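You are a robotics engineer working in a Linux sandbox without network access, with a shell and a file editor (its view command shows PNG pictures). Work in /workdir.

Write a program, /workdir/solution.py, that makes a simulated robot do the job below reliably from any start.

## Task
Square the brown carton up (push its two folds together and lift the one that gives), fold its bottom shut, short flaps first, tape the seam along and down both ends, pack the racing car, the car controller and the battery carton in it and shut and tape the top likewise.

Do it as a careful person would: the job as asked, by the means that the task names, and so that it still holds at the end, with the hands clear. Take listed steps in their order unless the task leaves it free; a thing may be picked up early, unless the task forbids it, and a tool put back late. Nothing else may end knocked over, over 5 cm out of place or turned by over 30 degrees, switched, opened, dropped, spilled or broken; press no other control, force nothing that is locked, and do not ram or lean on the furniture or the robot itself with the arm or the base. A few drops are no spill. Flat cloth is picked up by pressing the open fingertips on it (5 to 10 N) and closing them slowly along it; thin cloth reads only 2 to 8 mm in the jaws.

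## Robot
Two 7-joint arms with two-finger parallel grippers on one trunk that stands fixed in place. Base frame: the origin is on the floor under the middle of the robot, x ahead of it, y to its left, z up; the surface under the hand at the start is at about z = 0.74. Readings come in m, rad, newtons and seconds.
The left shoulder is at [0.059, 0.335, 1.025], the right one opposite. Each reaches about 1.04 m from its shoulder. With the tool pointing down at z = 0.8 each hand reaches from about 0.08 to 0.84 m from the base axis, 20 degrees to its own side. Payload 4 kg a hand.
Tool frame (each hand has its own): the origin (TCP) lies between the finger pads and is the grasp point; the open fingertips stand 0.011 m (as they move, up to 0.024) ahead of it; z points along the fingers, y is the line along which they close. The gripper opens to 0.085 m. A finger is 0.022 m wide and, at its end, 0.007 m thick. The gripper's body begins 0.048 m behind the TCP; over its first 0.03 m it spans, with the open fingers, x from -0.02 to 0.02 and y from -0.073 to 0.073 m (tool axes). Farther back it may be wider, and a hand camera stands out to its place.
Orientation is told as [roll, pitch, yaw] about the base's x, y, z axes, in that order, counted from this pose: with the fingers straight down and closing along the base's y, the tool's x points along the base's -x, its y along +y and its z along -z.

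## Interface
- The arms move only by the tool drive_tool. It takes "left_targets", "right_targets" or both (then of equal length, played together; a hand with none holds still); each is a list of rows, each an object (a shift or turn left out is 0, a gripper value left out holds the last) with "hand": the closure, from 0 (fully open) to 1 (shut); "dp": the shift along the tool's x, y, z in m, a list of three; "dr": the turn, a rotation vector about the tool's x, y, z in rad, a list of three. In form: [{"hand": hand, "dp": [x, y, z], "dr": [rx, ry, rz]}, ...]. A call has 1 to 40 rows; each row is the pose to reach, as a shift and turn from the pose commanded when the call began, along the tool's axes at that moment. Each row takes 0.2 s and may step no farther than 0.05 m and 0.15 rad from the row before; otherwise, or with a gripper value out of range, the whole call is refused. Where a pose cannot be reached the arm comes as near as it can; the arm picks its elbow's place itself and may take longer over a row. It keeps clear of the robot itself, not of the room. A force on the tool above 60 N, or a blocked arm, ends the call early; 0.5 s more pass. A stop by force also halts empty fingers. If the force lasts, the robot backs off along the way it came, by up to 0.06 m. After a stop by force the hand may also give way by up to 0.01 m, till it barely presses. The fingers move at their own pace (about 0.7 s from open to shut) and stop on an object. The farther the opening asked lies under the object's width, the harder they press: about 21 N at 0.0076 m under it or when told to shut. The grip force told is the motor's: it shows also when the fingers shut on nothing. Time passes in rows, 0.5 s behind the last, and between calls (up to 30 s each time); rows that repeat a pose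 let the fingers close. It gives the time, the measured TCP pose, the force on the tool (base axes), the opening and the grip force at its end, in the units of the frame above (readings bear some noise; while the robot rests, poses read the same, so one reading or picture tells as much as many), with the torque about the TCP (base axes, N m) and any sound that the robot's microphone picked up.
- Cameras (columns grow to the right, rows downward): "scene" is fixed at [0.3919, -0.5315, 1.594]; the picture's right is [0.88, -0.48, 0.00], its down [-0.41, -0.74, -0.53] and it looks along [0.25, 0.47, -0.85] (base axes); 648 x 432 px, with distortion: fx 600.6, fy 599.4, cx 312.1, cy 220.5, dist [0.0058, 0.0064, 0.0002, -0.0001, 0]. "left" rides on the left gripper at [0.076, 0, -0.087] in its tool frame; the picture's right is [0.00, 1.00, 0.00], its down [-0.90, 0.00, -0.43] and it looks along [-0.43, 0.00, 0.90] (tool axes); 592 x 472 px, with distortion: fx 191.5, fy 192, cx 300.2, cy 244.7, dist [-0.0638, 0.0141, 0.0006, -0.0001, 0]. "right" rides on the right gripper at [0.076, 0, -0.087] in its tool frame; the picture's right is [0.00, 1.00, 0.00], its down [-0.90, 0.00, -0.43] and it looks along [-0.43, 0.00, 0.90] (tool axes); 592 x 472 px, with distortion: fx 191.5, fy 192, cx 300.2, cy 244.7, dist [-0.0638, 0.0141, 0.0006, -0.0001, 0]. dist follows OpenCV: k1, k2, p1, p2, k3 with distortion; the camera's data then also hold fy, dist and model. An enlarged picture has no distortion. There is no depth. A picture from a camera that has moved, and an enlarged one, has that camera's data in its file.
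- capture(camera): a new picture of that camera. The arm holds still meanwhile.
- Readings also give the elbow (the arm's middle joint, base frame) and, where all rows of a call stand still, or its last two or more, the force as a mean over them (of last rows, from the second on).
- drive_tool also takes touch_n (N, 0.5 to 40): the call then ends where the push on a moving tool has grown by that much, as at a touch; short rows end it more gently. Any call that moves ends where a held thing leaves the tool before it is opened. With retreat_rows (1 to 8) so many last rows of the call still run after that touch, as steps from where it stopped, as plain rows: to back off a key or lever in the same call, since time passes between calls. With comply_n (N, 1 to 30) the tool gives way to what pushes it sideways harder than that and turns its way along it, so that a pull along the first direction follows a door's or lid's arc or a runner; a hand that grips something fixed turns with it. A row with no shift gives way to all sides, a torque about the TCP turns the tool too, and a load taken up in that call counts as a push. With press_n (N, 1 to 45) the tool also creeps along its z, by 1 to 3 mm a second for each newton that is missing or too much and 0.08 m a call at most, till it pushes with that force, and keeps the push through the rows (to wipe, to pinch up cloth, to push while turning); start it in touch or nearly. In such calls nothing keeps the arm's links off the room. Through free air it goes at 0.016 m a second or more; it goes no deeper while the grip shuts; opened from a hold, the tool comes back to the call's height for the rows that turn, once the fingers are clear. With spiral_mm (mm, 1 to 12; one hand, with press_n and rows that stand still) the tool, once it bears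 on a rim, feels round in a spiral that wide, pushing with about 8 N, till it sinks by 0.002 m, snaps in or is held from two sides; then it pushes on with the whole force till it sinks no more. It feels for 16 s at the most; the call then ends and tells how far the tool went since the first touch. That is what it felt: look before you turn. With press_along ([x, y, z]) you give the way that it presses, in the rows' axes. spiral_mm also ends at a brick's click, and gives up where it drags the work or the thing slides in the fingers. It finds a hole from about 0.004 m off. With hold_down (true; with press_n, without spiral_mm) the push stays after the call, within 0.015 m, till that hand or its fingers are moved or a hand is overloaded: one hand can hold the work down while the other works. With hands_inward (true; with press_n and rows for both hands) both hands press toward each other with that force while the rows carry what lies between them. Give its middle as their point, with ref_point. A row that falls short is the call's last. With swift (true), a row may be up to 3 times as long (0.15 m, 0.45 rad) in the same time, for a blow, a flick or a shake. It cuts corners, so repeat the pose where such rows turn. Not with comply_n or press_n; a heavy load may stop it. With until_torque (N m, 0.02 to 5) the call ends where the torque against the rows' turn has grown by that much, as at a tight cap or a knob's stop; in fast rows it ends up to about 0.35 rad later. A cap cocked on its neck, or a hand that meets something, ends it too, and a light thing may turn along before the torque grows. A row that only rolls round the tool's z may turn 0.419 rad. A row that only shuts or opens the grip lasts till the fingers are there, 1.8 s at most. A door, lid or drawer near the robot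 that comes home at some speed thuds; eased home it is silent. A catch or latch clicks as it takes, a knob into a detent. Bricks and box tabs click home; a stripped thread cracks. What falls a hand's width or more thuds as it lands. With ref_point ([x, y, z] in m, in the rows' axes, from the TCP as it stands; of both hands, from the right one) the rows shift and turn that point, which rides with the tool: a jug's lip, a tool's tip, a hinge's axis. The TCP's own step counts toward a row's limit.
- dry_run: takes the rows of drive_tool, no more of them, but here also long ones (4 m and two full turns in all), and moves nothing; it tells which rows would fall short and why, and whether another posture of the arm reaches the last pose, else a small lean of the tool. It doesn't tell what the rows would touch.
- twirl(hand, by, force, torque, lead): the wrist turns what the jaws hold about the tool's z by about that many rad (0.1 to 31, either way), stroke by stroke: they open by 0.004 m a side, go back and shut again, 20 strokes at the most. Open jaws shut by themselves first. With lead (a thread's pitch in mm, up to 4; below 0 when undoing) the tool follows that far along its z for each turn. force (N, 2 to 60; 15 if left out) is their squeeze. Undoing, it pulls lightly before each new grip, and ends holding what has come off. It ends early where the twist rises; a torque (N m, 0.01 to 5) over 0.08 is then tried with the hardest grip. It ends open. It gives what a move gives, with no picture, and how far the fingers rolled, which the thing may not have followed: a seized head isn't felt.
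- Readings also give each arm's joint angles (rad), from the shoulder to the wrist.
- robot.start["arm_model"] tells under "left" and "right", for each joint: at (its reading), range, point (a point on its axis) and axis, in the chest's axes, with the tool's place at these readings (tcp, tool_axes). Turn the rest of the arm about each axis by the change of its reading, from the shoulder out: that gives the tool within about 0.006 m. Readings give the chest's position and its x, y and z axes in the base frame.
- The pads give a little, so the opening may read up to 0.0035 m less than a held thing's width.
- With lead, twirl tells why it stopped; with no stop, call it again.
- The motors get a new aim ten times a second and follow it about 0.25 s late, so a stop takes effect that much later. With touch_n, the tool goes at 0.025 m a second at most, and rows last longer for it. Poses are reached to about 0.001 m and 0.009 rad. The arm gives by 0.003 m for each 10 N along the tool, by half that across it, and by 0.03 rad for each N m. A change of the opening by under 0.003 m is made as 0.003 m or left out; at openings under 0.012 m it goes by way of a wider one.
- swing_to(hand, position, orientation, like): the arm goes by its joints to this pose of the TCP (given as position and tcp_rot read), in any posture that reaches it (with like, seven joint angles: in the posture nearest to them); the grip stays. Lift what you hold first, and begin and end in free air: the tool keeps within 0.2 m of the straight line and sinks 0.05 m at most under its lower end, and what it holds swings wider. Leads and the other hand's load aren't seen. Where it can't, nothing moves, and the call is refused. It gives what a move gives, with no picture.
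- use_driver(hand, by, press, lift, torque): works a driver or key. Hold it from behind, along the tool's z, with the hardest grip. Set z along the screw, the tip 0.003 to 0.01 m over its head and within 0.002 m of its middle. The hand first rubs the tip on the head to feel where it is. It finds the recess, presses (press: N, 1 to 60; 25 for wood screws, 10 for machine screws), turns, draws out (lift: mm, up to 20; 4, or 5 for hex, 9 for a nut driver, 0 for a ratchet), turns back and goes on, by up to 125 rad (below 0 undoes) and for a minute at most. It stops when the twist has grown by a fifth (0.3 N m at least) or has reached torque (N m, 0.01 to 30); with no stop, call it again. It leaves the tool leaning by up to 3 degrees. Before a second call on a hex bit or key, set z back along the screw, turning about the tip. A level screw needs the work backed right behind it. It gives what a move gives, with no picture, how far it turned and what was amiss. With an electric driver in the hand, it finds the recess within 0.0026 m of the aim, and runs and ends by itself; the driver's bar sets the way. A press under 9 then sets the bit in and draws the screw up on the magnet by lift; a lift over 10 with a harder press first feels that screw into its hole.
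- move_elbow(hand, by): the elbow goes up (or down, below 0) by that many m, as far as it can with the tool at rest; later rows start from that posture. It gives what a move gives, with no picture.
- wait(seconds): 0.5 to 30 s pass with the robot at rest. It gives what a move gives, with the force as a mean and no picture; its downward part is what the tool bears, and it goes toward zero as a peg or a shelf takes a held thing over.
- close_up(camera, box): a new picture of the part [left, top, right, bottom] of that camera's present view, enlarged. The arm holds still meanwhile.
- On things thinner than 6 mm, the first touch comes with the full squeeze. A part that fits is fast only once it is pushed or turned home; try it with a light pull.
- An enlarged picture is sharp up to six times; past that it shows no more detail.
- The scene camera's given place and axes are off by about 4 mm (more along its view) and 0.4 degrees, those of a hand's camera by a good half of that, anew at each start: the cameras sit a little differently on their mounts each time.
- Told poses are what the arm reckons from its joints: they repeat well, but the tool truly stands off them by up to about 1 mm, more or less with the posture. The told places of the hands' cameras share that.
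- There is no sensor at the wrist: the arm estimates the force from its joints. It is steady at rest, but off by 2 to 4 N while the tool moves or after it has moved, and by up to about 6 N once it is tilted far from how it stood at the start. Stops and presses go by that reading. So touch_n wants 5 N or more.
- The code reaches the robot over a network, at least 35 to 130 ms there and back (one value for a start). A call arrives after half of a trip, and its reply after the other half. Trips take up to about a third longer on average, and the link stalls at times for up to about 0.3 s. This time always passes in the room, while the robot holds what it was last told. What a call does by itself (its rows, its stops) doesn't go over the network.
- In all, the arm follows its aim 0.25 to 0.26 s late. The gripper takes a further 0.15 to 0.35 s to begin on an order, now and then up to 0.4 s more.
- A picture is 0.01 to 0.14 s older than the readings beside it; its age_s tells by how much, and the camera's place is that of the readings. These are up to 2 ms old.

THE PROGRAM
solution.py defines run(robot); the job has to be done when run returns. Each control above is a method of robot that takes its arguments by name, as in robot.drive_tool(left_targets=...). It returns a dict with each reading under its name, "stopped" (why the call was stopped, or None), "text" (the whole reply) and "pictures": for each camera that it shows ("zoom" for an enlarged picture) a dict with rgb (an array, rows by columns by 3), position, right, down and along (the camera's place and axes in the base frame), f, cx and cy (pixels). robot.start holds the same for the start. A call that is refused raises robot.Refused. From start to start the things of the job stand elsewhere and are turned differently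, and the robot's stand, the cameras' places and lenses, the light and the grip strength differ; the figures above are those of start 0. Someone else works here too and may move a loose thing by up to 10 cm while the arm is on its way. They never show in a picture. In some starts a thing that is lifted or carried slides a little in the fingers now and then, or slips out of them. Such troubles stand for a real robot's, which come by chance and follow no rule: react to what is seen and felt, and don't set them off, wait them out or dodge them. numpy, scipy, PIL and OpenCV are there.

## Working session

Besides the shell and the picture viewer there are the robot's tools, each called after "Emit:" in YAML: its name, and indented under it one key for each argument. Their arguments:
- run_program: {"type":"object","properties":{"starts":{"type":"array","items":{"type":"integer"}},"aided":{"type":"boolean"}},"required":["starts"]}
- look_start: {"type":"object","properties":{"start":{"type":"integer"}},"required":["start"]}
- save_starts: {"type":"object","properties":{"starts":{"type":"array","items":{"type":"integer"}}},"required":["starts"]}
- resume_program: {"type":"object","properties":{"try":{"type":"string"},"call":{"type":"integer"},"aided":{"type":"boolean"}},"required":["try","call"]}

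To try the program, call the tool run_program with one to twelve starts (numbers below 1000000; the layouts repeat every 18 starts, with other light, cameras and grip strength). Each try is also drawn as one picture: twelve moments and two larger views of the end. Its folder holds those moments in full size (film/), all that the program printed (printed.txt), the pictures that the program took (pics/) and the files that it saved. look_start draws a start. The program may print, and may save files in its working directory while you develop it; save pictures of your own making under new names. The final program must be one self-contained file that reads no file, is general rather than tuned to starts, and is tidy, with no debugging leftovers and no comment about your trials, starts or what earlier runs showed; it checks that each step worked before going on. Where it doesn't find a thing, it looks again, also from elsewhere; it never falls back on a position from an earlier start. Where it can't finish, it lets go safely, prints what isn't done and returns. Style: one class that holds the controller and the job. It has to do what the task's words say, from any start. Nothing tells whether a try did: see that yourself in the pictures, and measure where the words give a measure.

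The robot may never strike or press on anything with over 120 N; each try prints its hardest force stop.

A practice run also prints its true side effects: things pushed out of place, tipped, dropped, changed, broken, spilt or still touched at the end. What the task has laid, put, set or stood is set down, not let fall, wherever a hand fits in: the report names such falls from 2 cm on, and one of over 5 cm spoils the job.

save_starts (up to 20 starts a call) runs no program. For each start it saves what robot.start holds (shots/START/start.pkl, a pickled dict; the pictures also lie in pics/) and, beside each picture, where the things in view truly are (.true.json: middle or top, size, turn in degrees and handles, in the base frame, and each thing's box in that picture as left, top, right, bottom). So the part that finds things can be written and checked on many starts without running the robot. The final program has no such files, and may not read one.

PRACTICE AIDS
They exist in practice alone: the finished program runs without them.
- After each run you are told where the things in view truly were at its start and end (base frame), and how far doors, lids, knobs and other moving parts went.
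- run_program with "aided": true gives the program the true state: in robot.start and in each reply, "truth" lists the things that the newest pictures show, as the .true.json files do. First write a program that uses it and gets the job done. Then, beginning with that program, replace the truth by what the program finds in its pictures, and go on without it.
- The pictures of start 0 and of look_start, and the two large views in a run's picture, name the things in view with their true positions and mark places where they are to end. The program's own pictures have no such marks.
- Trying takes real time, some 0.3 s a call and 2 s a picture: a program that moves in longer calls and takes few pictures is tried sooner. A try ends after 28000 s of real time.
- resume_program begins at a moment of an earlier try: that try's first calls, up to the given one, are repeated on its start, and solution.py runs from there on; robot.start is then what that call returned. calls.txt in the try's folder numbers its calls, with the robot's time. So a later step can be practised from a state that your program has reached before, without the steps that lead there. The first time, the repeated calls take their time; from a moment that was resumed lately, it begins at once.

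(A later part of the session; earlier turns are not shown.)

```bash
cd /workdir; cat src/e_tape.py src/f_goods.py; cat src/final.py src/dev.py
```

```text
    # ------------------------------------------------------------------ taping

    def holding_gun(self, point, gun_axes, part):
        """The right hand's pose that puts a part of the gun at a point."""
        origin, turn = gun_in_hand(self.gun_slip)
        tool = gun_axes @ turn.T
        return point - tool @ (origin + turn @ part), tool

    def gun_roll(self, place):
        """Poses that slide the gun from a place to its stand and tip it up on the way.

        Its head rests on the table meanwhile, since the pads can't hold it out level.
        """
        heel = np.array([place[0], place[1], TABLE - GUN_HEEL[2]]) + spin(Z, place[2]) @ GUN_HEEL
        stand = np.array([GUN_STAND[0], GUN_STAND[1], TABLE])
        poses = []
        for share in np.linspace(0, 1, 21):
            turn = spin(Z, place[2] + share * wrap(GUN_STAND[2] - place[2]))
            tipped = spin(X, np.interp(share, [0, 0.3, 1], [0, 8, 60]))
            poses.append(self.holding_gun(heel + share * (stand - heel), turn @ tipped, GUN_HEEL))
        return poses

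    def carry_gun(self):
        """Lift the gun, however it lies, over the carton to open table.

        One that stands on edge is taken by its roll, and is tipped there toward its side plate.
        """
        def over(place, side, turn):
            point = [*place[:2], TABLE] + spin(Z, place[2]) @ GUN_HOLDS[side][0]
            return self.within_reach("right", lambda tool: (point, tool), heading(place[2] + turn))

        def choose(place):
            side = place[3]
            turn = 180 * (side != "plate")
            turn += 180 * (self.route("right", self.raised("right", over(place, side, turn), 0.25))[0] > 0.3)
            return over(place, side, turn), GUN_HOLDS[side][1], over(GUN_TIPPING if side == "edge" else GUN_REFUGE, side, turn)

        place, pose, end = self.take("right", "tape gun", choose)
        rise = 0.17 if max(place[1], pose[0][1]) < -0.42 else 0.35
        self.go(right=[self.raised("right", pose, share * rise) for share in (0.25, 0.5, 0.75, 1)], step=0.025)
        self.note("hanging")
        self.reach(right=shifted(end, rise * Z))
        self.go(right=shifted(end, 0.17 * Z))
        if place[3] == "edge":
            end = end[0] - 0.005 * Z, spin(heading(GUN_TIPPING[2]), 55) @ end[1]
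        self.go(right=end, step=0.015)
        self.note("laid")
        self.leave_gun(GUN_REFUGE)

    def turn_gun_over(self):
        """Raise an upside-down gun by its handle's end till it hangs, turn it round and lay it down."""
        def holding(place, pitch, lean, camera, rise=0.0):
            middle, s, l = self.frame(place, TABLE + rise)
            head = middle + (GUN_HEEL[0] + ROLLER_RADIUS) * s + HANDLE_END[1] * l
            point = head + spin(l, pitch) @ (0.027 * Z + (HANDLE_END[0] + 0.03 - GUN_HEEL[0] - ROLLER_RADIUS) * s)
            return point, leaning(-s, lean, camera * s)

        place, _, _ = self.take("right", "tape gun", lambda place: (holding(place, 0, 65, 1), HANDLE_WIDTH, None))
        self.go(right=[holding(place, pitch, 65 - pitch, 1) for pitch in range(5, 66, 5)])
        self.note("raised")
        self.go(right=holding(GUN_REFUGE, 65, 0, 1, 0.04), step=0.02)
        self.note("hanging")
        self.reach(right=holding(GUN_REFUGE, 65, 0, -1, 0.04))
        self.note("turned")
        self.go(right=holding(GUN_REFUGE, 65, 48, -1, 0.04))
        self.note("tilted")
        self.go(right=[holding(GUN_REFUGE, pitch, 48, -1) for pitch in range(65, -1, -5)], step=0.015)
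        self.note("laid")
        self.leave_gun(GUN_REFUGE)

    def recover_gun(self):
        """Bring a gun that has been dropped to open table, the right way up."""
        for _ in range(5):
            place = self.find("tape gun")
            if place[3] == "plate" and self.near(place, GUN_REFUGE, 0.1, 65, 360):
                return
            if place[3] == "hub" and self.near(place, GUN_REFUGE, 0.05, 15, 360):
                self.turn_gun_over()
            else:
                self.carry_gun()
        raise RuntimeError("the tape gun does not come to lie the right way up")

    def leave_gun(self, place):
        del self.loads["right"]
        self.places["tape gun"] = place
        self.grip("right", self.opening("right") + 0.033)
        back = shifted(self.goal["right"], -0.07 * self.goal["right"][1][:, 2])
        self.go(right=[back, shifted(back, 0.09 * Z)], step=0.025)

    def take_gun(self):
        self.gun_slip = np.zeros(3)
        place, _, _ = self.take("right", "tape gun", lambda place: (self.gun_roll(place)[0], HANDLE_WIDTH, None))
        self.gun_home = self.gun_home or place
        self.gun_seat = self.see_gun_in_hand(self.picture("right"))
        if self.gun_seat is None:
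            del self.loads["right"]
            raise RuntimeError("the tape gun does not show in the hand")
        self.go(right=[shifted(pose, 0.0005 * Z) for pose in self.gun_roll(place)])
        self.lift("right", 0.05, step=0.02)

    def gun_sits_well(self):
        """Learn how the gun sits between the pads now, and tell whether it can be used so."""
        seat = self.see_gun_in_hand(self.picture("right"))
        if seat is not None:
            self.gun_slip = seat - self.gun_seat
        return seat is not None and np.all(np.abs(self.gun_slip) < (0.014, 0.008, 12))

    def check_gun(self):
        if not self.gun_sits_well():
            raise RuntimeError("the tape gun has slid too far in the fingers")

    def return_gun(self):
        """Lay the gun back where it was first taken from."""
        self.reach(right=shifted(self.gun_roll(self.gun_home)[-1], 0.05 * Z))
        self.gun_sits_well()
        path = self.gun_roll(self.gun_home)[::-1]
        self.go(right=path[0], step=0.012)
        self.go(right=path)
        self.leave_gun(self.gun_home)

    def gun_at(self, seam, along, rise, angle, across=0.0):
        """The pose with the roller's axis at a point of a seam and the handle at an angle above level."""
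        top, s, l = seam
        head, back = cos(angle) * s - sin(angle) * Z, sin(angle) * s + cos(angle) * Z
        gun_axes = np.column_stack([head, back, np.cross(head, back)])
        return self.holding_gun(top + along * s + rise * Z + across * l, gun_axes, GUN_ROLLER)

    def tape_far_wall(self, seam):
        """Tack the tape low on the far wall and roll it up and over the edge."""
        gun, wall = partial(self.gun_at, seam), END + ROLLER_RADIUS
        self.reach(right=gun(wall - 0.02, 0.03, 60, -0.15))
        self.check_gun()
        self.go(right=[gun(wall + 0.012, 0.02, 70), gun(wall + 0.012, -0.048, 80), gun(wall + 0.008, -0.048, 90)])
        self.check_gun()
        self.go(right=gun(wall - 0.011, -0.048, 90), step=0.006)
        self.note("pressed")
        self.go(right=gun(wall - 0.013, -0.002, 90), step=0.005)
        self.note("wall")
        self.go(right=[gun(END + (ROLLER_RADIUS - press) * cos(angle), (ROLLER_RADIUS - press) * sin(angle), 90)
                       for angle, press in ((0, 0.011), (20, 0.007), (40, 0.003), (60, 0.002), (90, 0.003))])
        self.note("corner")

    def tape_top(self, seam):
        """Roll the tape along the seam. The left hand changes to behind the gun on the way."""
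        gun, (top, s, l) = partial(self.gun_at, seam), seam
        self.go(right=gun(0.04, ROLLER_RADIUS - 0.003, 82), step=0.008)
        self.note("top")
        self.leave_flaps(l)
        self.go(right=[gun(0.04 - 0.125 * k, ROLLER_RADIUS - 0.003 - 0.004 * k, 82 - 40 * k) for k in np.linspace(0, 1, 16)])
        self.note("top2")
        behind = fingertip(top + 0.06 * s + 0.02 * l, axes(-Z, -s), -Z, 0.05)
        self.go(left=[shifted(behind, 0.05 * Z + 0.15 * l), shifted(behind, 0.03 * Z)], jaws={"left": 0.05})
        self.go(left=shifted(behind, -0.010 * Z), step=0.01)
        self.go(right=[gun(-0.085 - (END - 0.085) * k, ROLLER_RADIUS - 0.006, 42 - 8 * k) for k in np.linspace(0, 1, 7)])
        self.note("edge")
        self.gun_sits_well()

    def leave_flaps(self, l):
        self.go([shifted(self.goal["left"], 0.04 * Z), shifted(self.goal["left"], 0.07 * Z + 0.19 * l)], jaws={"left": 0.06})

    def tape_near_wall(self, seam):
        """Roll the tape down the near wall and tip the blade onto it there.

        The roller goes round the edge at a distance, or it would wedge itself on top. A low handle
        keeps the blade off the wall, but it has to pass the shoulder.
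        """
        gun, wall = partial(self.gun_at, seam), -END - ROLLER_RADIUS
        low = 32 if seam[0][2] > ON_FLAPS else 27
        self.go(right=[gun(wall + 0.004, 0.011, 32), gun(wall - 0.005, 0.006, low), gun(wall - 0.005, -0.006, low)], step=0.005)
        self.note("round")
        self.go(right=gun(wall + 0.006, -0.006, low), step=0.004)
        self.note("in")
        self.go(right=gun(wall + 0.008, -0.041, low), step=0.005)
        self.note("down")
        self.sounds = []
        self.go(right=gun(wall + 0.003, -0.041, 46))
        for angle in (50, 53, 56, 59):
            self.go(right=gun(wall + 0.003, -0.041, angle))
            self.note("cut%d" % angle)
            if "snap" in "".join(self.sounds):
                break
        self.tape_laid = True
        self.go(right=gun(wall - 0.025, -0.04, angle), step=0.01)
        self.leave_flaps(seam[2])
        self.go(right=[gun(wall - 0.02, 0.03, 60), gun(-0.05, 0.04, 50, -0.16)])
        self.note("off")

    # ------------------------------------------------------------------ the goods

    @staticmethod
    def grasp(place, crosswise, flip, lean, offset=0.0):
        """A pose round one of the goods, and the width between the pads.

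        The wrist leans to the camera's side, and the fingers take it offset from its middle to the other.
        """
        length, width, height = place[3]
        width = length if crosswise else width
        along = heading(place[2] + 90 * crosswise + flip)
        rise = 0.22 * height + FINGER[0] * abs(sin(lean)) + tip_length(width) * cos(lean)
        point = np.array([place[0], place[1], TABLE + rise]) + (0.008 * sin(lean) - offset) * along
        return (point, leaning(along, lean, along)), width

    @staticmethod
    def carried(pose, place, to, rise=0.0):
        """The pose of a hand that has taken a thing from one place on the table to another."""
        turn = spin(Z, to[2] - place[2])
        return np.array([to[0], to[1], rise]) + turn @ (pose[0] - [place[0], place[1], 0]), turn @ pose[1]

    def set_down(self, pose):
        """Lower what the left hand carries till it rests, and let it go."""
        stop = self.move(pose, step=0.006, touch_n=8)
        self.note("set")
        if "left" not in self.loads or self.goal["left"][0][2] > pose[0][2] + 0.035:
            raise RuntimeError(f"a thing has not come down to its place: {stop}")
        self.grip("left", self.loads.pop("left")[1] + 0.01)

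    def put_back(self):
        """Carry what the left hand holds back to where it was taken from."""
        above = self.raised("left", self.taken_at, 0.21)
        self.go(self.raised("left", self.goal["left"], above[0][2] - self.goal["left"][0][2]))
        self.reach(above)
        self.go(shifted(self.taken_at, 0.03 * Z))
        self.set_down(self.taken_at)

    def park(self, name, spot):
        """Put one of the goods out of the carton's way, where it can be taken from straight above.

        The hand leans along a far thing, or else sideways. After a miss the fingers try another
        spot on it, since a neighbour may be in their way.
        """
        offset = (0, 0.2, -0.2)[self.misses % 3] * GOODS[name]["size"][0]
        sides = (1, 0) if self.misses % 2 else (0, 1)

        def choose(place):
            for tilted, lean, crosswise, flip in product((0, 1), (0, 10, -10, 18, -18, -26, -34), sides, (0, 180)):
                level, width = self.grasp(place, crosswise, flip, lean, 0 if crosswise else offset * cos(flip))
                pose = shifted(self.raised("left", level, 0.075), -0.07 * Z) if tilted else level
                if width > 0.07 or np.linalg.norm(self.wrist("left", shifted(pose, 0.07 * Z))) > REACH + 0.02:
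                    continue
                cost, _, joints = self.route("left", self.raised("left", pose, 0.2))
                for end in (self.carried(level, place, (*spot, to)) for to in (0, 180) if cost < 0.3):
                    if self.route("left", end, pose, joints)[0] < 0.3:
                        return pose, width, end
            raise RuntimeError(f"the {name} is out of reach")

        place, pose, end = self.take("left", name, choose)
        corner = np.array([spot[0], min(place[1], spot[1])])
        way = np.vstack([np.linspace(place[:2], corner, 20), np.linspace(corner, spot, 20)])
        others = [self.places[other][:2] for other in GOODS if other != name and self.places[other]]
        crowded = any(np.linalg.norm(way[:-2] - other, axis=1).min() < 0.125 for other in others if other[1] < spot[1])
        rise = (0.068 if crowded else 0.03) * Z
        self.lift("left", rise[2], step=0.02)
        self.reach(shifted(end, rise + (corner[1] - spot[1]) * Y))
        self.go(shifted(end, rise))
        self.set_down(end)
        self.lift("left", 0.2)
        self.places[name] = (*spot, 0)

    def pack(self, name, carton):
        """Set one of the goods down in its place in the open carton, crosswise to the seam."""
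        middle, s, l = self.frame(carton, 0)
        slot, small = GOODS[name]["slot"], GOODS[name]["size"][0] < 0.07
        spot = middle + slot[0] * s + slot[1] * l

        def choose(place):
            options = []
            for flip in (0, 180):
                pose, width = self.grasp(place, small, flip, 10 * small, 0 if small else 0.022 - slot[1])
                end = self.carried(pose, place, (*spot[:2], carton[2] - 90 - flip), 2 * BOARD)
                options.append((self.route("left", shifted(pose, 0.2 * Z))[0], flip, (pose, width, end)))
            return min(options)[2]

        _, pose, end = self.take("left", name, choose)
        above = shifted(end, (DEEP + FLAP + 0.012) * Z)
        self.lift("left", 0.07)
        self.reach((np.r_[middle[:2] + 0.24 * l[:2] - 0.06 * s[:2], pose[0][2] + 0.07], end[1]))
        self.lift("left", above[0][2] - self.goal["left"][0][2])
        self.go(above)
        self.go(shifted(end, 0.06 * Z), step=0.025)
        self.set_down(end)
        self.go(above, step=0.03)
        self.retire("left")
#!/usr/bin/env python3
"""Build the final solution.py from the parts, without development notes."""
import glob, re, ast
text = "".join(open(f).read() for f in sorted(glob.glob('/workdir/src/[a-g]_*.py')))
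drop = re.compile(r'^\s*(self\.note\(|self\.(misfit|score|support|scale|slit|taped)(, self\.\w+)* = )')
text = "".join(l for l in text.splitlines(True) if not drop.match(l))
text += '\n\ndef run(robot):\n    Packer(robot).do_job()\n'
ast.parse(text)
assert 'note(' not in text
open('/workdir/solution.py', 'w').write(text)
print(len(text.splitlines()), 'lines; longest', max(map(len, text.splitlines())))


import pickle,traceback,time
np.set_printoptions(precision=1, suppress=True, linewidth=170)
def _err(p,t,per=180): return 'None' if p is None else '?' if t is None else str(np.array([(p[0]-t[0])*1e3,(p[1]-t[1])*1e3,wrap(p[2]-t[2],per)]))
def _fmt(p): return 'None' if p is None else '%.3f %.3f %.0f'%tuple(p[:3])
class Dev(Packer):
    log=[]; moves=[]; heard_log=[]; T={}; all={}; out=open('dev.txt','w'); misfit=score=scale=0; support=slit=taped=''
    def say(s,*a): print('t%.0f'%s.state['t'],*a,file=s.out,flush=True)
    def picture(s,cam):
        r=s.robot.capture(camera=cam); t=r.get('truth') or []; s.T={x['name']:x for x in (t['things'] if isinstance(t,dict) else t)}
        s.all=dict(s.all,**s.T); pic=r['pictures'][cam]
        s.log.append(dict(cam=cam,pic=dict(pic,rgb=cv2.imencode('.png',pic['rgb'])[1]),truth=s.T,t=s.state['t'],tag='',pose={h:s.pose(h) for h in HANDS},w={h:s.opening(h) for h in HANDS},mount=s.mounts.get(cam),tint=s.table_tints.get(cam),places=dict(s.places),slip=s.gun_slip))
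        return s.developed(cam,pic) if cam in HANDS else pic
    def note(s,tag):
        s.say('  ',tag,'L',s.force('left'),'R',s.force('right'),'w %.1f %.1f'%(s.opening('left')*1e3,s.opening('right')*1e3),' '.join(x[7:] for x in s.heard_log)); s.heard_log.clear()
    def drive(s,rows,jaws,options):
        stop=Packer.drive(s,rows,jaws,options); s.heard_log+=[l for l in s.state['text'].split('\n') if l.startswith('heard')]
        where=[(f.name,f.lineno) for f in traceback.extract_stack() if f.name in vars(Packer) and f.name not in ('drive','move','go','reach','travel','lift','grip','lower')][-1:]
        s.moves.append(dict(t=s.state['t'],rows=rows,q={h:s.joints(h) for h in HANDS},F={h:s.force(h) for h in HANDS},pose={h:s.pose(h) for h in HANDS},w={h:s.opening(h) for h in HANDS},stop=stop,text=s.state['text'],where=where))
        if stop: s.say('  STOP',where,stop[:150 if 'held' not in stop else 45])
        return stop
    def xy(s,n): t=s.T.get(n); return t and (t['centre'][0],t['centre'][1],t['yaw'])
    def tag(s,x): s.log[-1]['tag']=x; return '#%d'%(len(s.log)-1)
    def see_good(s,picture,name):
        p=Packer.see_good(s,picture,name); s.say('see',s.tag(name),name,_fmt(p),'err',_err(p,s.xy(name)),'mis %.1f'%(s.misfit*1e3),'' if p is None or p[3]==GOODS[name]['size'] else p[3]); return p
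    def see_gun(s,picture):
        p=Packer.see_gun(s,picture); s.say('see',s.tag('gun'),'gun',_fmt(p),'err',_err(p,s.xy('red tape gun')),'mis %.1f'%(s.misfit*1e3)); return p
    def lies_at(s,picture,name,place):
        r=Packer.lies_at(s,picture,name,place); s.say('hover',s.tag('hover '+name),name,r,'err',_err(place,s.xy(name if name in GOODS else 'red tape gun'))); return r
    def see_gun_in_hand(s,picture):
        r=Packer.see_gun_in_hand(s,picture); g=s.T.get('red tape gun'); p,R=s.pose('right'); tr=''
        if g and r is not None:
            c=R.T@(np.array(g['centre'])-p); o,G=gun_in_hand(r-(r if s.gun_seat is None else s.gun_seat)); u=unit(R.T@(np.array(g['centre'])-g['handles'][0]))
            tr='err %s true beta %.1f'%((o-c)*1e3,math.degrees(math.atan2(u[2],u[0]))-16)
        s.say('inhand',s.tag('inhand'),None if r is None else r*[1e3,1e3,1],'mis %.1f'%s.misfit,tr); return r
    def see_tape(s,picture,seam,end):
        r=Packer.see_tape(s,picture,seam,end); s.log[-1]['seam']=seam,end; s.say('tape',s.tag('tape'),end,r,np.round(s.taped*100)); return r
    def see_packed(s,picture,place):
        r=Packer.see_packed(s,picture,place); s.tag('packed'); return r
    def true_carton(s,shape):
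        t=s.T.get('brown carton back wall'); A=np.array; s.th=s.cz=0
        if t is None: return None
        if shape=='flat':
            ax=t['axis']; d=unit([ax[1],-ax[0],0]); c=A(t['pivot'])+0.205*d; return (c[0],c[1],bearing(d))
        a=unit(t['axis']); P=A(t['pivot']); v=A(t['centre'])-P
        d=Rotation.from_rotvec(a*0.00175/0.12).as_matrix()@unit(v-a*(v@a)); th=180-t['now']
        u=-cos(th)*d+sin(th)*np.cross(d,a); C=P+0.12*d-0.085*u; s.th=th; s.cz=C[2]
        return (C[0],C[1],bearing(d))
    def see_carton(s,picture,shape,guess,spread):
        s.slit=''; p,sure=Packer.see_carton(s,picture,shape,guess,spread); s.log[-1]['guess']=guess,spread
        s.say('see',s.tag(shape),shape,_fmt(p),sure,'err',_err(p,s.true_carton(shape),360 if shape=='flat' else 180),'sc %.2f'%s.score,s.support,'%.1f'%s.scale,np.round(s.slit,2).tolist() if shape=='flat' else 'wall %.0f z %.3f'%(s.th,s.cz),
              ' '.join('%s%s=%.0f'%(n.split()[2][0],n.split()[3][0],t['now']) for n,t in sorted(s.T.items()) if 'flap' in n and abs(t['now'])>1.5 and abs(t['now']-90)>1.5))
        return p,sure
    def attempt(s,step,tries,hands=HANDS):
        def wrapped():
            s.say('STEP',getattr(step,'func',step).__name__)
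            try: step()
            except (RuntimeError,s.robot.Refused) as e:
                s.say('TROUBLE',e,[(f.name,f.lineno) for f in traceback.extract_tb(e.__traceback__)][1:-1]); print('t%.0f'%s.state['t'],end=' '); s.picture('scene'); s.tag('trouble'); raise
        return Packer.attempt(s,wrapped,min(tries,s.tries),hands)
    tries=10
    def steps(s): return Packer.steps(s)[FIRST:LAST]
def run(robot):
    s=Dev(robot)
    try:
        for k,v in SET.items(): setattr(s,k,v)
        s.do_job(); print('t%.0f'%s.state['t'])
    finally:
        pickle.dump(s.log,open('log.pkl','wb')); pickle.dump(s.moves,open('moves.pkl','wb'))
```

Emit:
run_program:
  starts: [36,37,38,39,40,41,42,43,44,45,46,47]
  aided: false

```text
start 36: the program ran to its end; ended at 722 s after 336 calls; force stops 0; side effects: none; picture: runs/079_start36/film.png
truly, at the start (base frame, m): racing car middle [0.758, 0.018, 0.758], turned 94.0 degrees; brown carton inside top [0.597, -0.063, 0.828], turned -178.0 degrees; car controller middle [0.68, 0.145, 0.756], turned -96.0 degrees; battery carton middle [0.83, 0.157, 0.766], turned -42.0 degrees; brown carton back top flap middle [0.431, -0.205, 0.752], turned to 0.0 degrees (shut 90.0, open 0.0); brown carton back wall middle [0.428, -0.112, 0.752], turned to 178.0 degrees (shut 90.0, open 0.0); brown carton front top flap middle [0.601, -0.201, 0.742], turned to 0.0 degrees (shut 90.0, open 0.0); brown carton left top flap middle [0.636, -0.196, 0.749], turned to 0.0 degrees (shut 90.0, open 0.0); brown carton left wall middle [0.633, -0.106, 0.749], turned to 2.0 degrees (shut 90.0, open 0.0); brown carton back bottom flap middle [0.426, -0.018, 0.752], turned to 0.0 degrees (shut 90.0, open 0.0); brown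 carton front bottom flap middle [0.596, -0.013, 0.742], turned to 0.0 degrees (shut 90.0, open 0.0); brown carton left bottom flap middle [0.631, -0.016, 0.749], turned to 0.0 degrees (shut 90.0, open 0.0); brown carton right bottom flap middle [0.391, -0.023, 0.745], turned to -0.0 degrees (shut 90.0, open 0.0); spoiler middle [0.665, 0.305, 0.771], turned -90.0 degrees; lamp bar middle [0.62, 0.378, 0.76], turned -90.0 degrees; aerial tube middle [0.7, 0.435, 0.818], turned -90.0 degrees
truly, at the end (base frame, m): brown carton middle [0.476, -0.061, 0.792], turned 20.0 degrees; spoiler middle [0.665, 0.305, 0.771], turned -90.0 degrees; lamp bar middle [0.62, 0.378, 0.76], turned -90.0 degrees; brown carton back top flap middle [0.517, -0.185, 0.843], turned to 90.3 degrees (shut 90.0, open 0.0); brown carton back wall middle [0.532, -0.226, 0.792], turned to 88.9 degrees (shut 90.0, open 0.0); brown carton left top flap middle [0.43, -0.171, 0.839], turned to 90.0 degrees (shut 90.0, open 0.0); bumper middle [0.62, 0.442, 0.762], turned -90.0 degrees; red tape gun middle [0.681, -0.491, 0.769], turned 11.0 degrees; aerial tube middle [0.7, 0.435, 0.818], turned -90.0 degrees; brown carton front top flap middle [0.491, -0.102, 0.843], turned to 90.3 degrees (shut 90.0, open 0.0); brown carton left wall middle [0.389, -0.185, 0.792], turned to 91.1 degrees (shut 90.0, open 0.0); bumper middle [0.62, 0.492, 0.762], turned -90.0 degrees; brown carton right top flap middle [0.578, -0.116, 0.839], turned to 90.0 degrees (shut 90.0, open 0.0)
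truly, parts that move: brown carton back top flap turns from 90 (shut) to 0 (open) degrees: 0 at the start, -1.1 to 90.3 on the way, 90.3 at the end; brown carton back wall turns from 90 (shut) to 0 (open) degrees: 178 at the start, 45.7 to 178 on the way, 88.9 at the end; brown carton front top flap turns from 90 (shut) to 0 (open) degrees: 0 at the start, -1.7 to 90.3 on the way, 90.3 at the end; brown carton left top flap turns from 90 (shut) to 0 (open) degrees: 0 at the start, -0.8 to 90 on the way, 90 at the end; brown carton left wall turns from 90 (shut) to 0 (open) degrees: 2 at the start, 2 to 134.3 on the way, 91.1 at the end; brown carton back bottom flap turns from 90 (shut) to 0 (open) degrees: 0 at the start, -1.4 to 90.3 on the way, 90 at the end; brown carton front bottom flap turns from 90 (shut) to 0 (open) degrees: 0 at the start, -1.5 to 90.3 on the way, 90 at the end; brown carton left bottom flap turns from 90 (shut) to 0 (open) degrees: 0 at the start, 0 to 91.4 on the way, 89.7 at the end
The carton is packed and taped.

start 37: the program ran to its end; ended at 715 s after 344 calls; force stops 0; side effects: none; picture: runs/079_start37/film.png
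truly, at the start (base frame, m): brown carton middle [0.553, -0.21, 0.742], turned -81.0 degrees; racing car middle [0.396, 0.012, 0.758], turned 32.0 degrees; brown carton inside top [0.508, -0.217, 0.828], turned -81.0 degrees; car controller middle [0.534, 0.037, 0.756], turned -92.0 degrees; battery carton middle [0.606, 0.02, 0.766], turned 26.0 degrees; brown carton back bottom flap middle [0.485, -0.392, 0.752], turned to 0.0 degrees (shut 90.0, open 0.0); spoiler middle [0.565, 0.205, 0.771], turned -90.0 degrees; brown carton back wall middle [0.578, -0.378, 0.752], turned to 178.0 degrees (shut 90.0, open 0.0); brown carton front bottom flap middle [0.46, -0.224, 0.742], turned to 0.0 degrees (shut 90.0, open 0.0); brown carton back top flap middle [0.671, -0.364, 0.752], turned to 0.0 degrees (shut 90.0, open 0.0); lamp bar middle [0.52, 0.278, 0.76], turned -90.0 degrees; brown carton left bottom flap middle [0.458, -0.189, 0.749], turned to 0.0 degrees (shut 90.0, open 0.0); brown carton left wall middle [0.547, -0.175, 0.749], turned to 2.0 degrees (shut 90.0, open 0.0); aerial tube middle [0.6, 0.335, 0.818], turned -90.0 degrees; red tape gun middle [0.594, -0.586, 0.769], turned 5.0 degrees; truck body middle [0.693, 0.285, 0.784], turned -90.0 degrees
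truly, at the end (base frame, m): brown carton middle [0.475, -0.06, 0.792], turned 19.0 degrees; spoiler middle [0.565, 0.205, 0.771], turned -90.0 degrees; aerial tube middle [0.6, 0.335, 0.818], turned -90.0 degrees; lamp bar middle [0.52, 0.278, 0.76], turned -90.0 degrees; bumper middle [0.52, 0.342, 0.762], turned -90.0 degrees; bumper middle [0.52, 0.392, 0.762], turned -90.0 degrees; truck body middle [0.693, 0.285, 0.784], turned -90.0 degrees; red tape gun middle [0.596, -0.587, 0.769], turned 6.0 degrees; brown carton back top flap middle [0.513, -0.184, 0.843], turned to 90.2 degrees (shut 90.0, open 0.0); brown carton back wall middle [0.528, -0.225, 0.792], turned to 88.5 degrees (shut 90.0, open 0.0); brown carton left top flap middle [0.427, -0.17, 0.839], turned to 90.0 degrees (shut 90.0, open 0.0); brown carton front top flap middle [0.489, -0.1, 0.843], turned to 90.3 degrees (shut 90.0, open 0.0); brown carton left wall middle [0.386, -0.183, 0.792], turned to 91.5 degrees (shut 90.0, open 0.0); brown carton right top flap middle [0.575, -0.115, 0.839], turned to 90.0 degrees (shut 90.0, open 0.0); post stopper middle [0.71, 0.447, 0.761], turned -90.0 degrees
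truly, parts that move: brown carton back bottom flap turns from 90 (shut) to 0 (open) degrees: 0 at the start, -1.4 to 90.3 on the way, 90 at the end; brown carton back wall turns from 90 (shut) to 0 (open) degrees: 178 at the start, 45.5 to 178 on the way, 88.5 at the end; brown carton front bottom flap turns from 90 (shut) to 0 (open) degrees: 0 at the start, -1.5 to 90.3 on the way, 90 at the end; brown carton back top flap turns from 90 (shut) to 0 (open) degrees: 0 at the start, -1.3 to 90.3 on the way, 90.2 at the end; brown carton left bottom flap turns from 90 (shut) to 0 (open) degrees: 0 at the start, 0 to 91.6 on the way, 89.7 at the end; brown carton left wall turns from 90 (shut) to 0 (open) degrees: 2 at the start, 2 to 134.5 on the way, 91.5 at the end; brown carton front top flap turns from 90 (shut) to 0 (open) degrees: 0 at the start, -1.6 to 90.3 on the way, 90.3 at the end; brown carton left top flap turns from 90 (shut) to 0 (open) degrees: 0 at the start, 0 to 90.8 on the way, 90 at the end
Trouble: a move ended early: stopped in row 3 (left hand): the force on the tool changed by as much as was asked; the commanded pose now lies on the row's line, as far along as the tool got
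Trouble: a move ended early: stopped in row 3 (left hand): the force on the tool changed by as much as was asked; the commanded pose now lies on the row's line, as far along as the tool got
The carton is packed and taped.

start 38: the program ran to its end; ended at 695 s after 323 calls; force stops 0; side effects: none; picture: runs/079_start38/film.png
truly, at the start (base frame, m): racing car middle [0.537, 0.05, 0.758], turned -73.0 degrees; brown carton inside top [0.585, -0.181, 0.828], turned -99.0 degrees; car controller middle [0.688, 0.058, 0.756], turned -138.0 degrees; battery carton middle [0.421, -0.045, 0.766], turned -109.0 degrees; spoiler middle [0.615, 0.205, 0.771], turned -90.0 degrees; lamp bar middle [0.57, 0.278, 0.76], turned -90.0 degrees; brown carton left bottom flap middle [0.546, -0.139, 0.749], turned to 0.0 degrees (shut 90.0, open 0.0); brown carton back bottom flap middle [0.511, -0.341, 0.752], turned to 0.0 degrees (shut 90.0, open 0.0); aerial tube middle [0.65, 0.335, 0.818], turned -90.0 degrees; brown carton right bottom flap middle [0.509, -0.376, 0.745], turned to -0.0 degrees (shut 90.0, open 0.0); brown carton left wall middle [0.635, -0.153, 0.749], turned to 2.0 degrees (shut 90.0, open 0.0); bumper middle [0.57, 0.342, 0.762], turned -90.0 degrees; brown carton front bottom flap middle [0.537, -0.173, 0.742], turned to 0.0 degrees (shut 90.0, open 0.0); brown carton back wall middle [0.604, -0.355, 0.752], turned to 178.0 degrees (shut 90.0, open 0.0); truck body middle [0.743, 0.285, 0.784], turned -90.0 degrees; brown carton right wall middle [0.598, -0.39, 0.745], turned to 2.0 degrees (shut 90.0, open 0.0)
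truly, at the end (base frame, m): brown carton middle [0.478, -0.059, 0.792], turned 19.0 degrees; lamp bar middle [0.57, 0.278, 0.76], turned -90.0 degrees; spoiler middle [0.615, 0.205, 0.771], turned -90.0 degrees; bumper middle [0.57, 0.342, 0.762], turned -90.0 degrees; aerial tube middle [0.65, 0.335, 0.818], turned -90.0 degrees; bumper middle [0.57, 0.392, 0.762], turned -90.0 degrees; red tape gun middle [0.58, -0.611, 0.769], turned 36.0 degrees; brown carton back top flap middle [0.52, -0.183, 0.843], turned to 90.2 degrees (shut 90.0, open 0.0); brown carton back wall middle [0.534, -0.223, 0.792], turned to 89.6 degrees (shut 90.0, open 0.0); brown carton left top flap middle [0.432, -0.168, 0.839], turned to 90.0 degrees (shut 90.0, open 0.0); truck body middle [0.743, 0.285, 0.784], turned -90.0 degrees; brown carton front top flap middle [0.492, -0.1, 0.843], turned to 90.2 degrees (shut 90.0, open 0.0); brown carton left wall middle [0.391, -0.182, 0.792], turned to 90.4 degrees (shut 90.0, open 0.0); brown carton right top flap middle [0.58, -0.115, 0.839], turned to 90.0 degrees (shut 90.0, open 0.0)
truly, parts that move: brown carton left bottom flap turns from 90 (shut) to 0 (open) degrees: 0 at the start, 0 to 91.6 on the way, 89.7 at the end; brown carton back bottom flap turns from 90 (shut) to 0 (open) degrees: 0 at the start, -1.4 to 90.3 on the way, 90 at the end; brown carton right bottom flap turns from 90 (shut) to 0 (open) degrees: -0 at the start, -0 to 91.6 on the way, 89.7 at the end; brown carton left wall turns from 90 (shut) to 0 (open) degrees: 2 at the start, 2 to 134.2 on the way, 90.4 at the end; brown carton front bottom flap turns from 90 (shut) to 0 (open) degrees: 0 at the start, -1.5 to 90.3 on the way, 90 at the end; brown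 carton back wall turns from 90 (shut) to 0 (open) degrees: 178 at the start, 45.8 to 178 on the way, 89.6 at the end; brown carton right wall turns from 90 (shut) to 0 (open) degrees: 2 at the start, 2 to 134.2 on the way, 90.4 at the end; brown carton right top flap turns from 90 (shut) to 0 (open) degrees: -0 at the start, -0 to 90.9 on the way, 90 at the end
The carton is packed and taped.

start 39: the program ran to its end; ended at 705 s after 331 calls; force stops 0; side effects: none; picture: runs/079_start39/film.png
truly, at the start (base frame, m): brown carton middle [0.578, -0.166, 0.742], turned -74.0 degrees; racing car middle [0.471, 0.037, 0.758], turned 15.0 degrees; brown carton inside top [0.536, -0.178, 0.828], turned -74.0 degrees; car controller middle [0.657, 0.079, 0.756], turned 9.0 degrees; battery carton middle [0.759, 0.079, 0.766], turned -78.0 degrees; brown carton back bottom flap middle [0.535, -0.355, 0.752], turned to 0.0 degrees (shut 90.0, open 0.0); brown carton back wall middle [0.625, -0.329, 0.752], turned to 178.0 degrees (shut 90.0, open 0.0); brown carton front bottom flap middle [0.488, -0.191, 0.742], turned to 0.0 degrees (shut 90.0, open 0.0); brown carton left bottom flap middle [0.482, -0.156, 0.749], turned to 0.0 degrees (shut 90.0, open 0.0); brown carton back top flap middle [0.715, -0.303, 0.752], turned to 0.0 degrees (shut 90.0, open 0.0); spoiler middle [0.615, 0.205, 0.771], turned -90.0 degrees; red tape gun middle [0.544, -0.633, 0.769], turned 23.0 degrees; brown carton left wall middle [0.569, -0.132, 0.749], turned to 2.0 degrees (shut 90.0, open 0.0); lamp bar middle [0.57, 0.278, 0.76], turned -90.0 degrees; brown carton front top flap middle [0.669, -0.14, 0.742], turned to 0.0 degrees (shut 90.0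, open 0.0); bumper middle [0.57, 0.342, 0.762], turned -90.0 degrees
truly, at the end (base frame, m): brown carton middle [0.473, -0.063, 0.792], turned 20.0 degrees; lamp bar middle [0.57, 0.278, 0.76], turned -90.0 degrees; spoiler middle [0.615, 0.205, 0.771], turned -90.0 degrees; bumper middle [0.57, 0.342, 0.762], turned -90.0 degrees; aerial tube middle [0.65, 0.335, 0.818], turned -90.0 degrees; bumper middle [0.57, 0.392, 0.762], turned -90.0 degrees; red tape gun middle [0.544, -0.632, 0.769], turned 23.0 degrees; brown carton back top flap middle [0.514, -0.186, 0.843], turned to 90.3 degrees (shut 90.0, open 0.0); brown carton back wall middle [0.529, -0.227, 0.792], turned to 88.7 degrees (shut 90.0, open 0.0); brown carton left top flap middle [0.427, -0.173, 0.839], turned to 90.0 degrees (shut 90.0, open 0.0); truck body middle [0.743, 0.285, 0.784], turned -90.0 degrees; brown carton front top flap middle [0.488, -0.103, 0.843], turned to 90.3 degrees (shut 90.0, open 0.0); brown carton left wall middle [0.387, -0.187, 0.792], turned to 91.3 degrees (shut 90.0, open 0.0); brown carton right top flap middle [0.574, -0.117, 0.839], turned to 90.0 degrees (shut 90.0, open 0.0)
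truly, parts that move: brown carton back bottom flap turns from 90 (shut) to 0 (open) degrees: 0 at the start, -1.4 to 90.3 on the way, 90 at the end; brown carton back wall turns from 90 (shut) to 0 (open) degrees: 178 at the start, 46.1 to 178 on the way, 88.7 at the end; brown carton front bottom flap turns from 90 (shut) to 0 (open) degrees: 0 at the start, -1.5 to 90.3 on the way, 90 at the end; brown carton left bottom flap turns from 90 (shut) to 0 (open) degrees: 0 at the start, 0 to 91.5 on the way, 89.7 at the end; brown carton back top flap turns from 90 (shut) to 0 (open) degrees: 0 at the start, -1 to 90.3 on the way, 90.3 at the end; brown carton left wall turns from 90 (shut) to 0 (open) degrees: 2 at the start, 2 to 133.9 on the way, 91.3 at the end; brown carton front top flap turns from 90 (shut) to 0 (open) degrees: 0 at the start, -2 to 90.3 on the way, 90.3 at the end; brown carton left top flap turns from 90 (shut) to 0 (open) degrees: 0 at the start, 0 to 90.8 on the way, 90 at the end
The carton is packed and taped.

start 40: the program ran to its end; ended at 739 s after 357 calls; force stops 0; side effects: none; picture: runs/079_start40/film.png
truly, at the start (base frame, m): racing car middle [0.516, 0.039, 0.758], turned -170.0 degrees; brown carton inside top [0.575, -0.148, 0.828], turned -102.0 degrees; car controller middle [0.652, 0.093, 0.756], turned 15.0 degrees; battery carton middle [0.813, 0.122, 0.766], turned 119.0 degrees; brown carton back bottom flap middle [0.492, -0.304, 0.752], turned to 0.0 degrees (shut 90.0, open 0.0); spoiler middle [0.615, 0.255, 0.771], turned -90.0 degrees; brown carton front bottom flap middle [0.527, -0.137, 0.742], turned to 0.0 degrees (shut 90.0, open 0.0); brown carton left bottom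 flap middle [0.538, -0.104, 0.749], turned to 0.0 degrees (shut 90.0, open 0.0); brown carton right bottom flap middle [0.488, -0.339, 0.745], turned to -0.0 degrees (shut 90.0, open 0.0); lamp bar middle [0.57, 0.328, 0.76], turned -90.0 degrees; brown carton back wall middle [0.583, -0.323, 0.752], turned to 178.0 degrees (shut 90.0, open 0.0); brown carton left wall middle [0.626, -0.123, 0.749], turned to 2.0 degrees (shut 90.0, open 0.0); brown carton right wall middle [0.576, -0.358, 0.745], turned to 2.0 degrees (shut 90.0, open 0.0); bumper middle [0.57, 0.392, 0.762], turned -90.0 degrees; aerial tube middle [0.65, 0.385, 0.818], turned -90.0 degrees
truly, at the end (base frame, m): brown carton middle [0.475, -0.061, 0.792], turned 20.0 degrees; spoiler middle [0.615, 0.255, 0.771], turned -90.0 degrees; red tape gun middle [0.52, -0.527, 0.769], turned -3.0 degrees; lamp bar middle [0.57, 0.328, 0.76], turned -90.0 degrees; aerial tube middle [0.65, 0.385, 0.818], turned -90.0 degrees; bumper middle [0.57, 0.392, 0.762], turned -90.0 degrees; bumper middle [0.57, 0.442, 0.762], turned -90.0 degrees; brown carton back top flap middle [0.519, -0.184, 0.843], turned to 90.2 degrees (shut 90.0, open 0.0); brown carton back wall middle [0.533, -0.225, 0.792], turned to 90.1 degrees (shut 90.0, open 0.0); brown carton left top flap middle [0.43, -0.169, 0.839], turned to 90.0 degrees (shut 90.0, open 0.0); truck body middle [0.743, 0.335, 0.784], turned -90.0 degrees; brown carton front top flap middle [0.489, -0.102, 0.843], turned to 90.3 degrees (shut 90.0, open 0.0); brown carton left wall middle [0.389, -0.184, 0.792], turned to 89.9 degrees (shut 90.0, open 0.0); brown carton right top flap middle [0.578, -0.116, 0.839], turned to 90.0 degrees (shut 90.0, open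 0.0)
truly, parts that move: brown carton back bottom flap turns from 90 (shut) to 0 (open) degrees: 0 at the start, -1.5 to 90.3 on the way, 90 at the end; brown carton front bottom flap turns from 90 (shut) to 0 (open) degrees: 0 at the start, -1.5 to 90.3 on the way, 90 at the end; brown carton left bottom flap turns from 90 (shut) to 0 (open) degrees: 0 at the start, 0 to 92.1 on the way, 89.7 at the end; brown carton right bottom flap turns from 90 (shut) to 0 (open) degrees: -0 at the start, -0 to 92 on the way, 89.7 at the end; brown carton back wall turns from 90 (shut) to 0 (open) degrees: 178 at the start, 46 to 178 on the way, 90.1 at the end; brown carton left wall turns from 90 (shut) to 0 (open) degrees: 2 at the start, 2 to 134 on the way, 89.9 at the end; brown carton right wall turns from 90 (shut) to 0 (open) degrees: 2 at the start, 2 to 134 on the way, 89.9 at the end; brown carton right top flap turns from 90 (shut) to 0 (open) degrees: -0 at the start, -0 to 92.4 on the way, 90 at the end
Trouble: a move ended early: the racing car slipped out of the fingers
Trouble: a move ended early: the car controller slipped out of the fingers
The carton is packed and taped.

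start 41: the program ran to its end; ended at 758 s after 350 calls; force stops 0; side effects: none; picture: runs/079_start41/film.png
truly, at the start (base frame, m): racing car middle [0.44, -0.079, 0.758], turned -80.0 degrees; brown carton inside top [0.583, -0.225, 0.828], turned -94.0 degrees; car controller middle [0.681, 0.005, 0.756], turned -133.0 degrees; battery carton middle [0.808, -0.051, 0.766], turned -20.0 degrees; brown carton back bottom flap middle [0.522, -0.391, 0.752], turned to 0.0 degrees (shut 90.0, open 0.0); brown carton right bottom flap middle [0.524, -0.426, 0.745], turned to -0.0 degrees (shut 90.0, open 0.0); brown carton back wall middle [0.616, -0.397, 0.752], turned to 178.0 degrees (shut 90.0, open 0.0); brown carton right wall middle [0.613, -0.432, 0.745], turned to 2.0 degrees (shut 90.0, open 0.0); brown carton back top flap middle [0.709, -0.404, 0.752], turned to 0.0 degrees (shut 90.0, open 0.0); brown carton front bottom flap middle [0.533, -0.221, 0.742], turned to 0.0 degrees (shut 90.0, open 0.0); brown carton right top flap middle [0.703, -0.438, 0.745], turned to -0.0 degrees (shut 90.0, open 0.0); spoiler middle [0.665, 0.155, 0.771], turned -90.0 degrees; brown carton left bottom flap middle [0.54, -0.187, 0.749], turned to 0.0 degrees (shut 90.0, open 0.0); lamp bar middle [0.62, 0.228, 0.76], turned -90.0 degrees; brown carton left wall middle [0.629, -0.193, 0.749], turned to 2.0 degrees (shut 90.0, open 0.0); brown carton front top flap middle [0.721, -0.234, 0.742], turned to 0.0 degrees (shut 90.0, open 0.0)
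truly, at the end (base frame, m): brown carton middle [0.475, -0.058, 0.792], turned 19.0 degrees; lamp bar middle [0.62, 0.228, 0.76], turned -90.0 degrees; bumper middle [0.62, 0.292, 0.762], turned -90.0 degrees; bumper middle [0.62, 0.342, 0.762], turned -90.0 degrees; aerial tube middle [0.7, 0.285, 0.818], turned -90.0 degrees; spoiler middle [0.665, 0.155, 0.771], turned -90.0 degrees; brown carton back top flap middle [0.514, -0.183, 0.843], turned to 90.3 degrees (shut 90.0, open 0.0); brown carton back wall middle [0.528, -0.224, 0.792], turned to 88.9 degrees (shut 90.0, open 0.0); brown carton left top flap middle [0.428, -0.167, 0.839], turned to 90.0 degrees (shut 90.0, open 0.0); brown carton front top flap middle [0.489, -0.099, 0.843], turned to 90.3 degrees (shut 90.0, open 0.0); brown carton left wall middle [0.386, -0.181, 0.792], turned to 91.1 degrees (shut 90.0, open 0.0); truck body middle [0.793, 0.235, 0.784], turned -90.0 degrees; brown carton right top flap middle [0.576, -0.115, 0.839], turned to 90.0 degrees (shut 90.0, open 0.0)
truly, parts that move: brown carton back bottom flap turns from 90 (shut) to 0 (open) degrees: 0 at the start, -1.4 to 90.3 on the way, 90 at the end; brown carton right bottom flap turns from 90 (shut) to 0 (open) degrees: -0 at the start, -0 to 91.5 on the way, 89.7 at the end; brown carton back wall turns from 90 (shut) to 0 (open) degrees: 178 at the start, 46.3 to 178 on the way, 88.9 at the end; brown carton right wall turns from 90 (shut) to 0 (open) degrees: 2 at the start, 2 to 133.7 on the way, 91.1 at the end; brown carton back top flap turns from 90 (shut) to 0 (open) degrees: 0 at the start, -0.8 to 90.3 on the way, 90.3 at the end; brown carton front bottom flap turns from 90 (shut) to 0 (open) degrees: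 0 at the start, -1.5 to 90.3 on the way, 90 at the end; brown carton right top flap turns from 90 (shut) to 0 (open) degrees: -0 at the start, -0 to 90.8 on the way, 90 at the end; brown carton left bottom flap turns from 90 (shut) to 0 (open) degrees: 0 at the start, 0 to 91.3 on the way, 89.7 at the end
The carton is packed and taped.

start 42: the program ran to its end; ended at 688 s after 322 calls; force stops 0; side effects: none; picture: runs/079_start42/film.png
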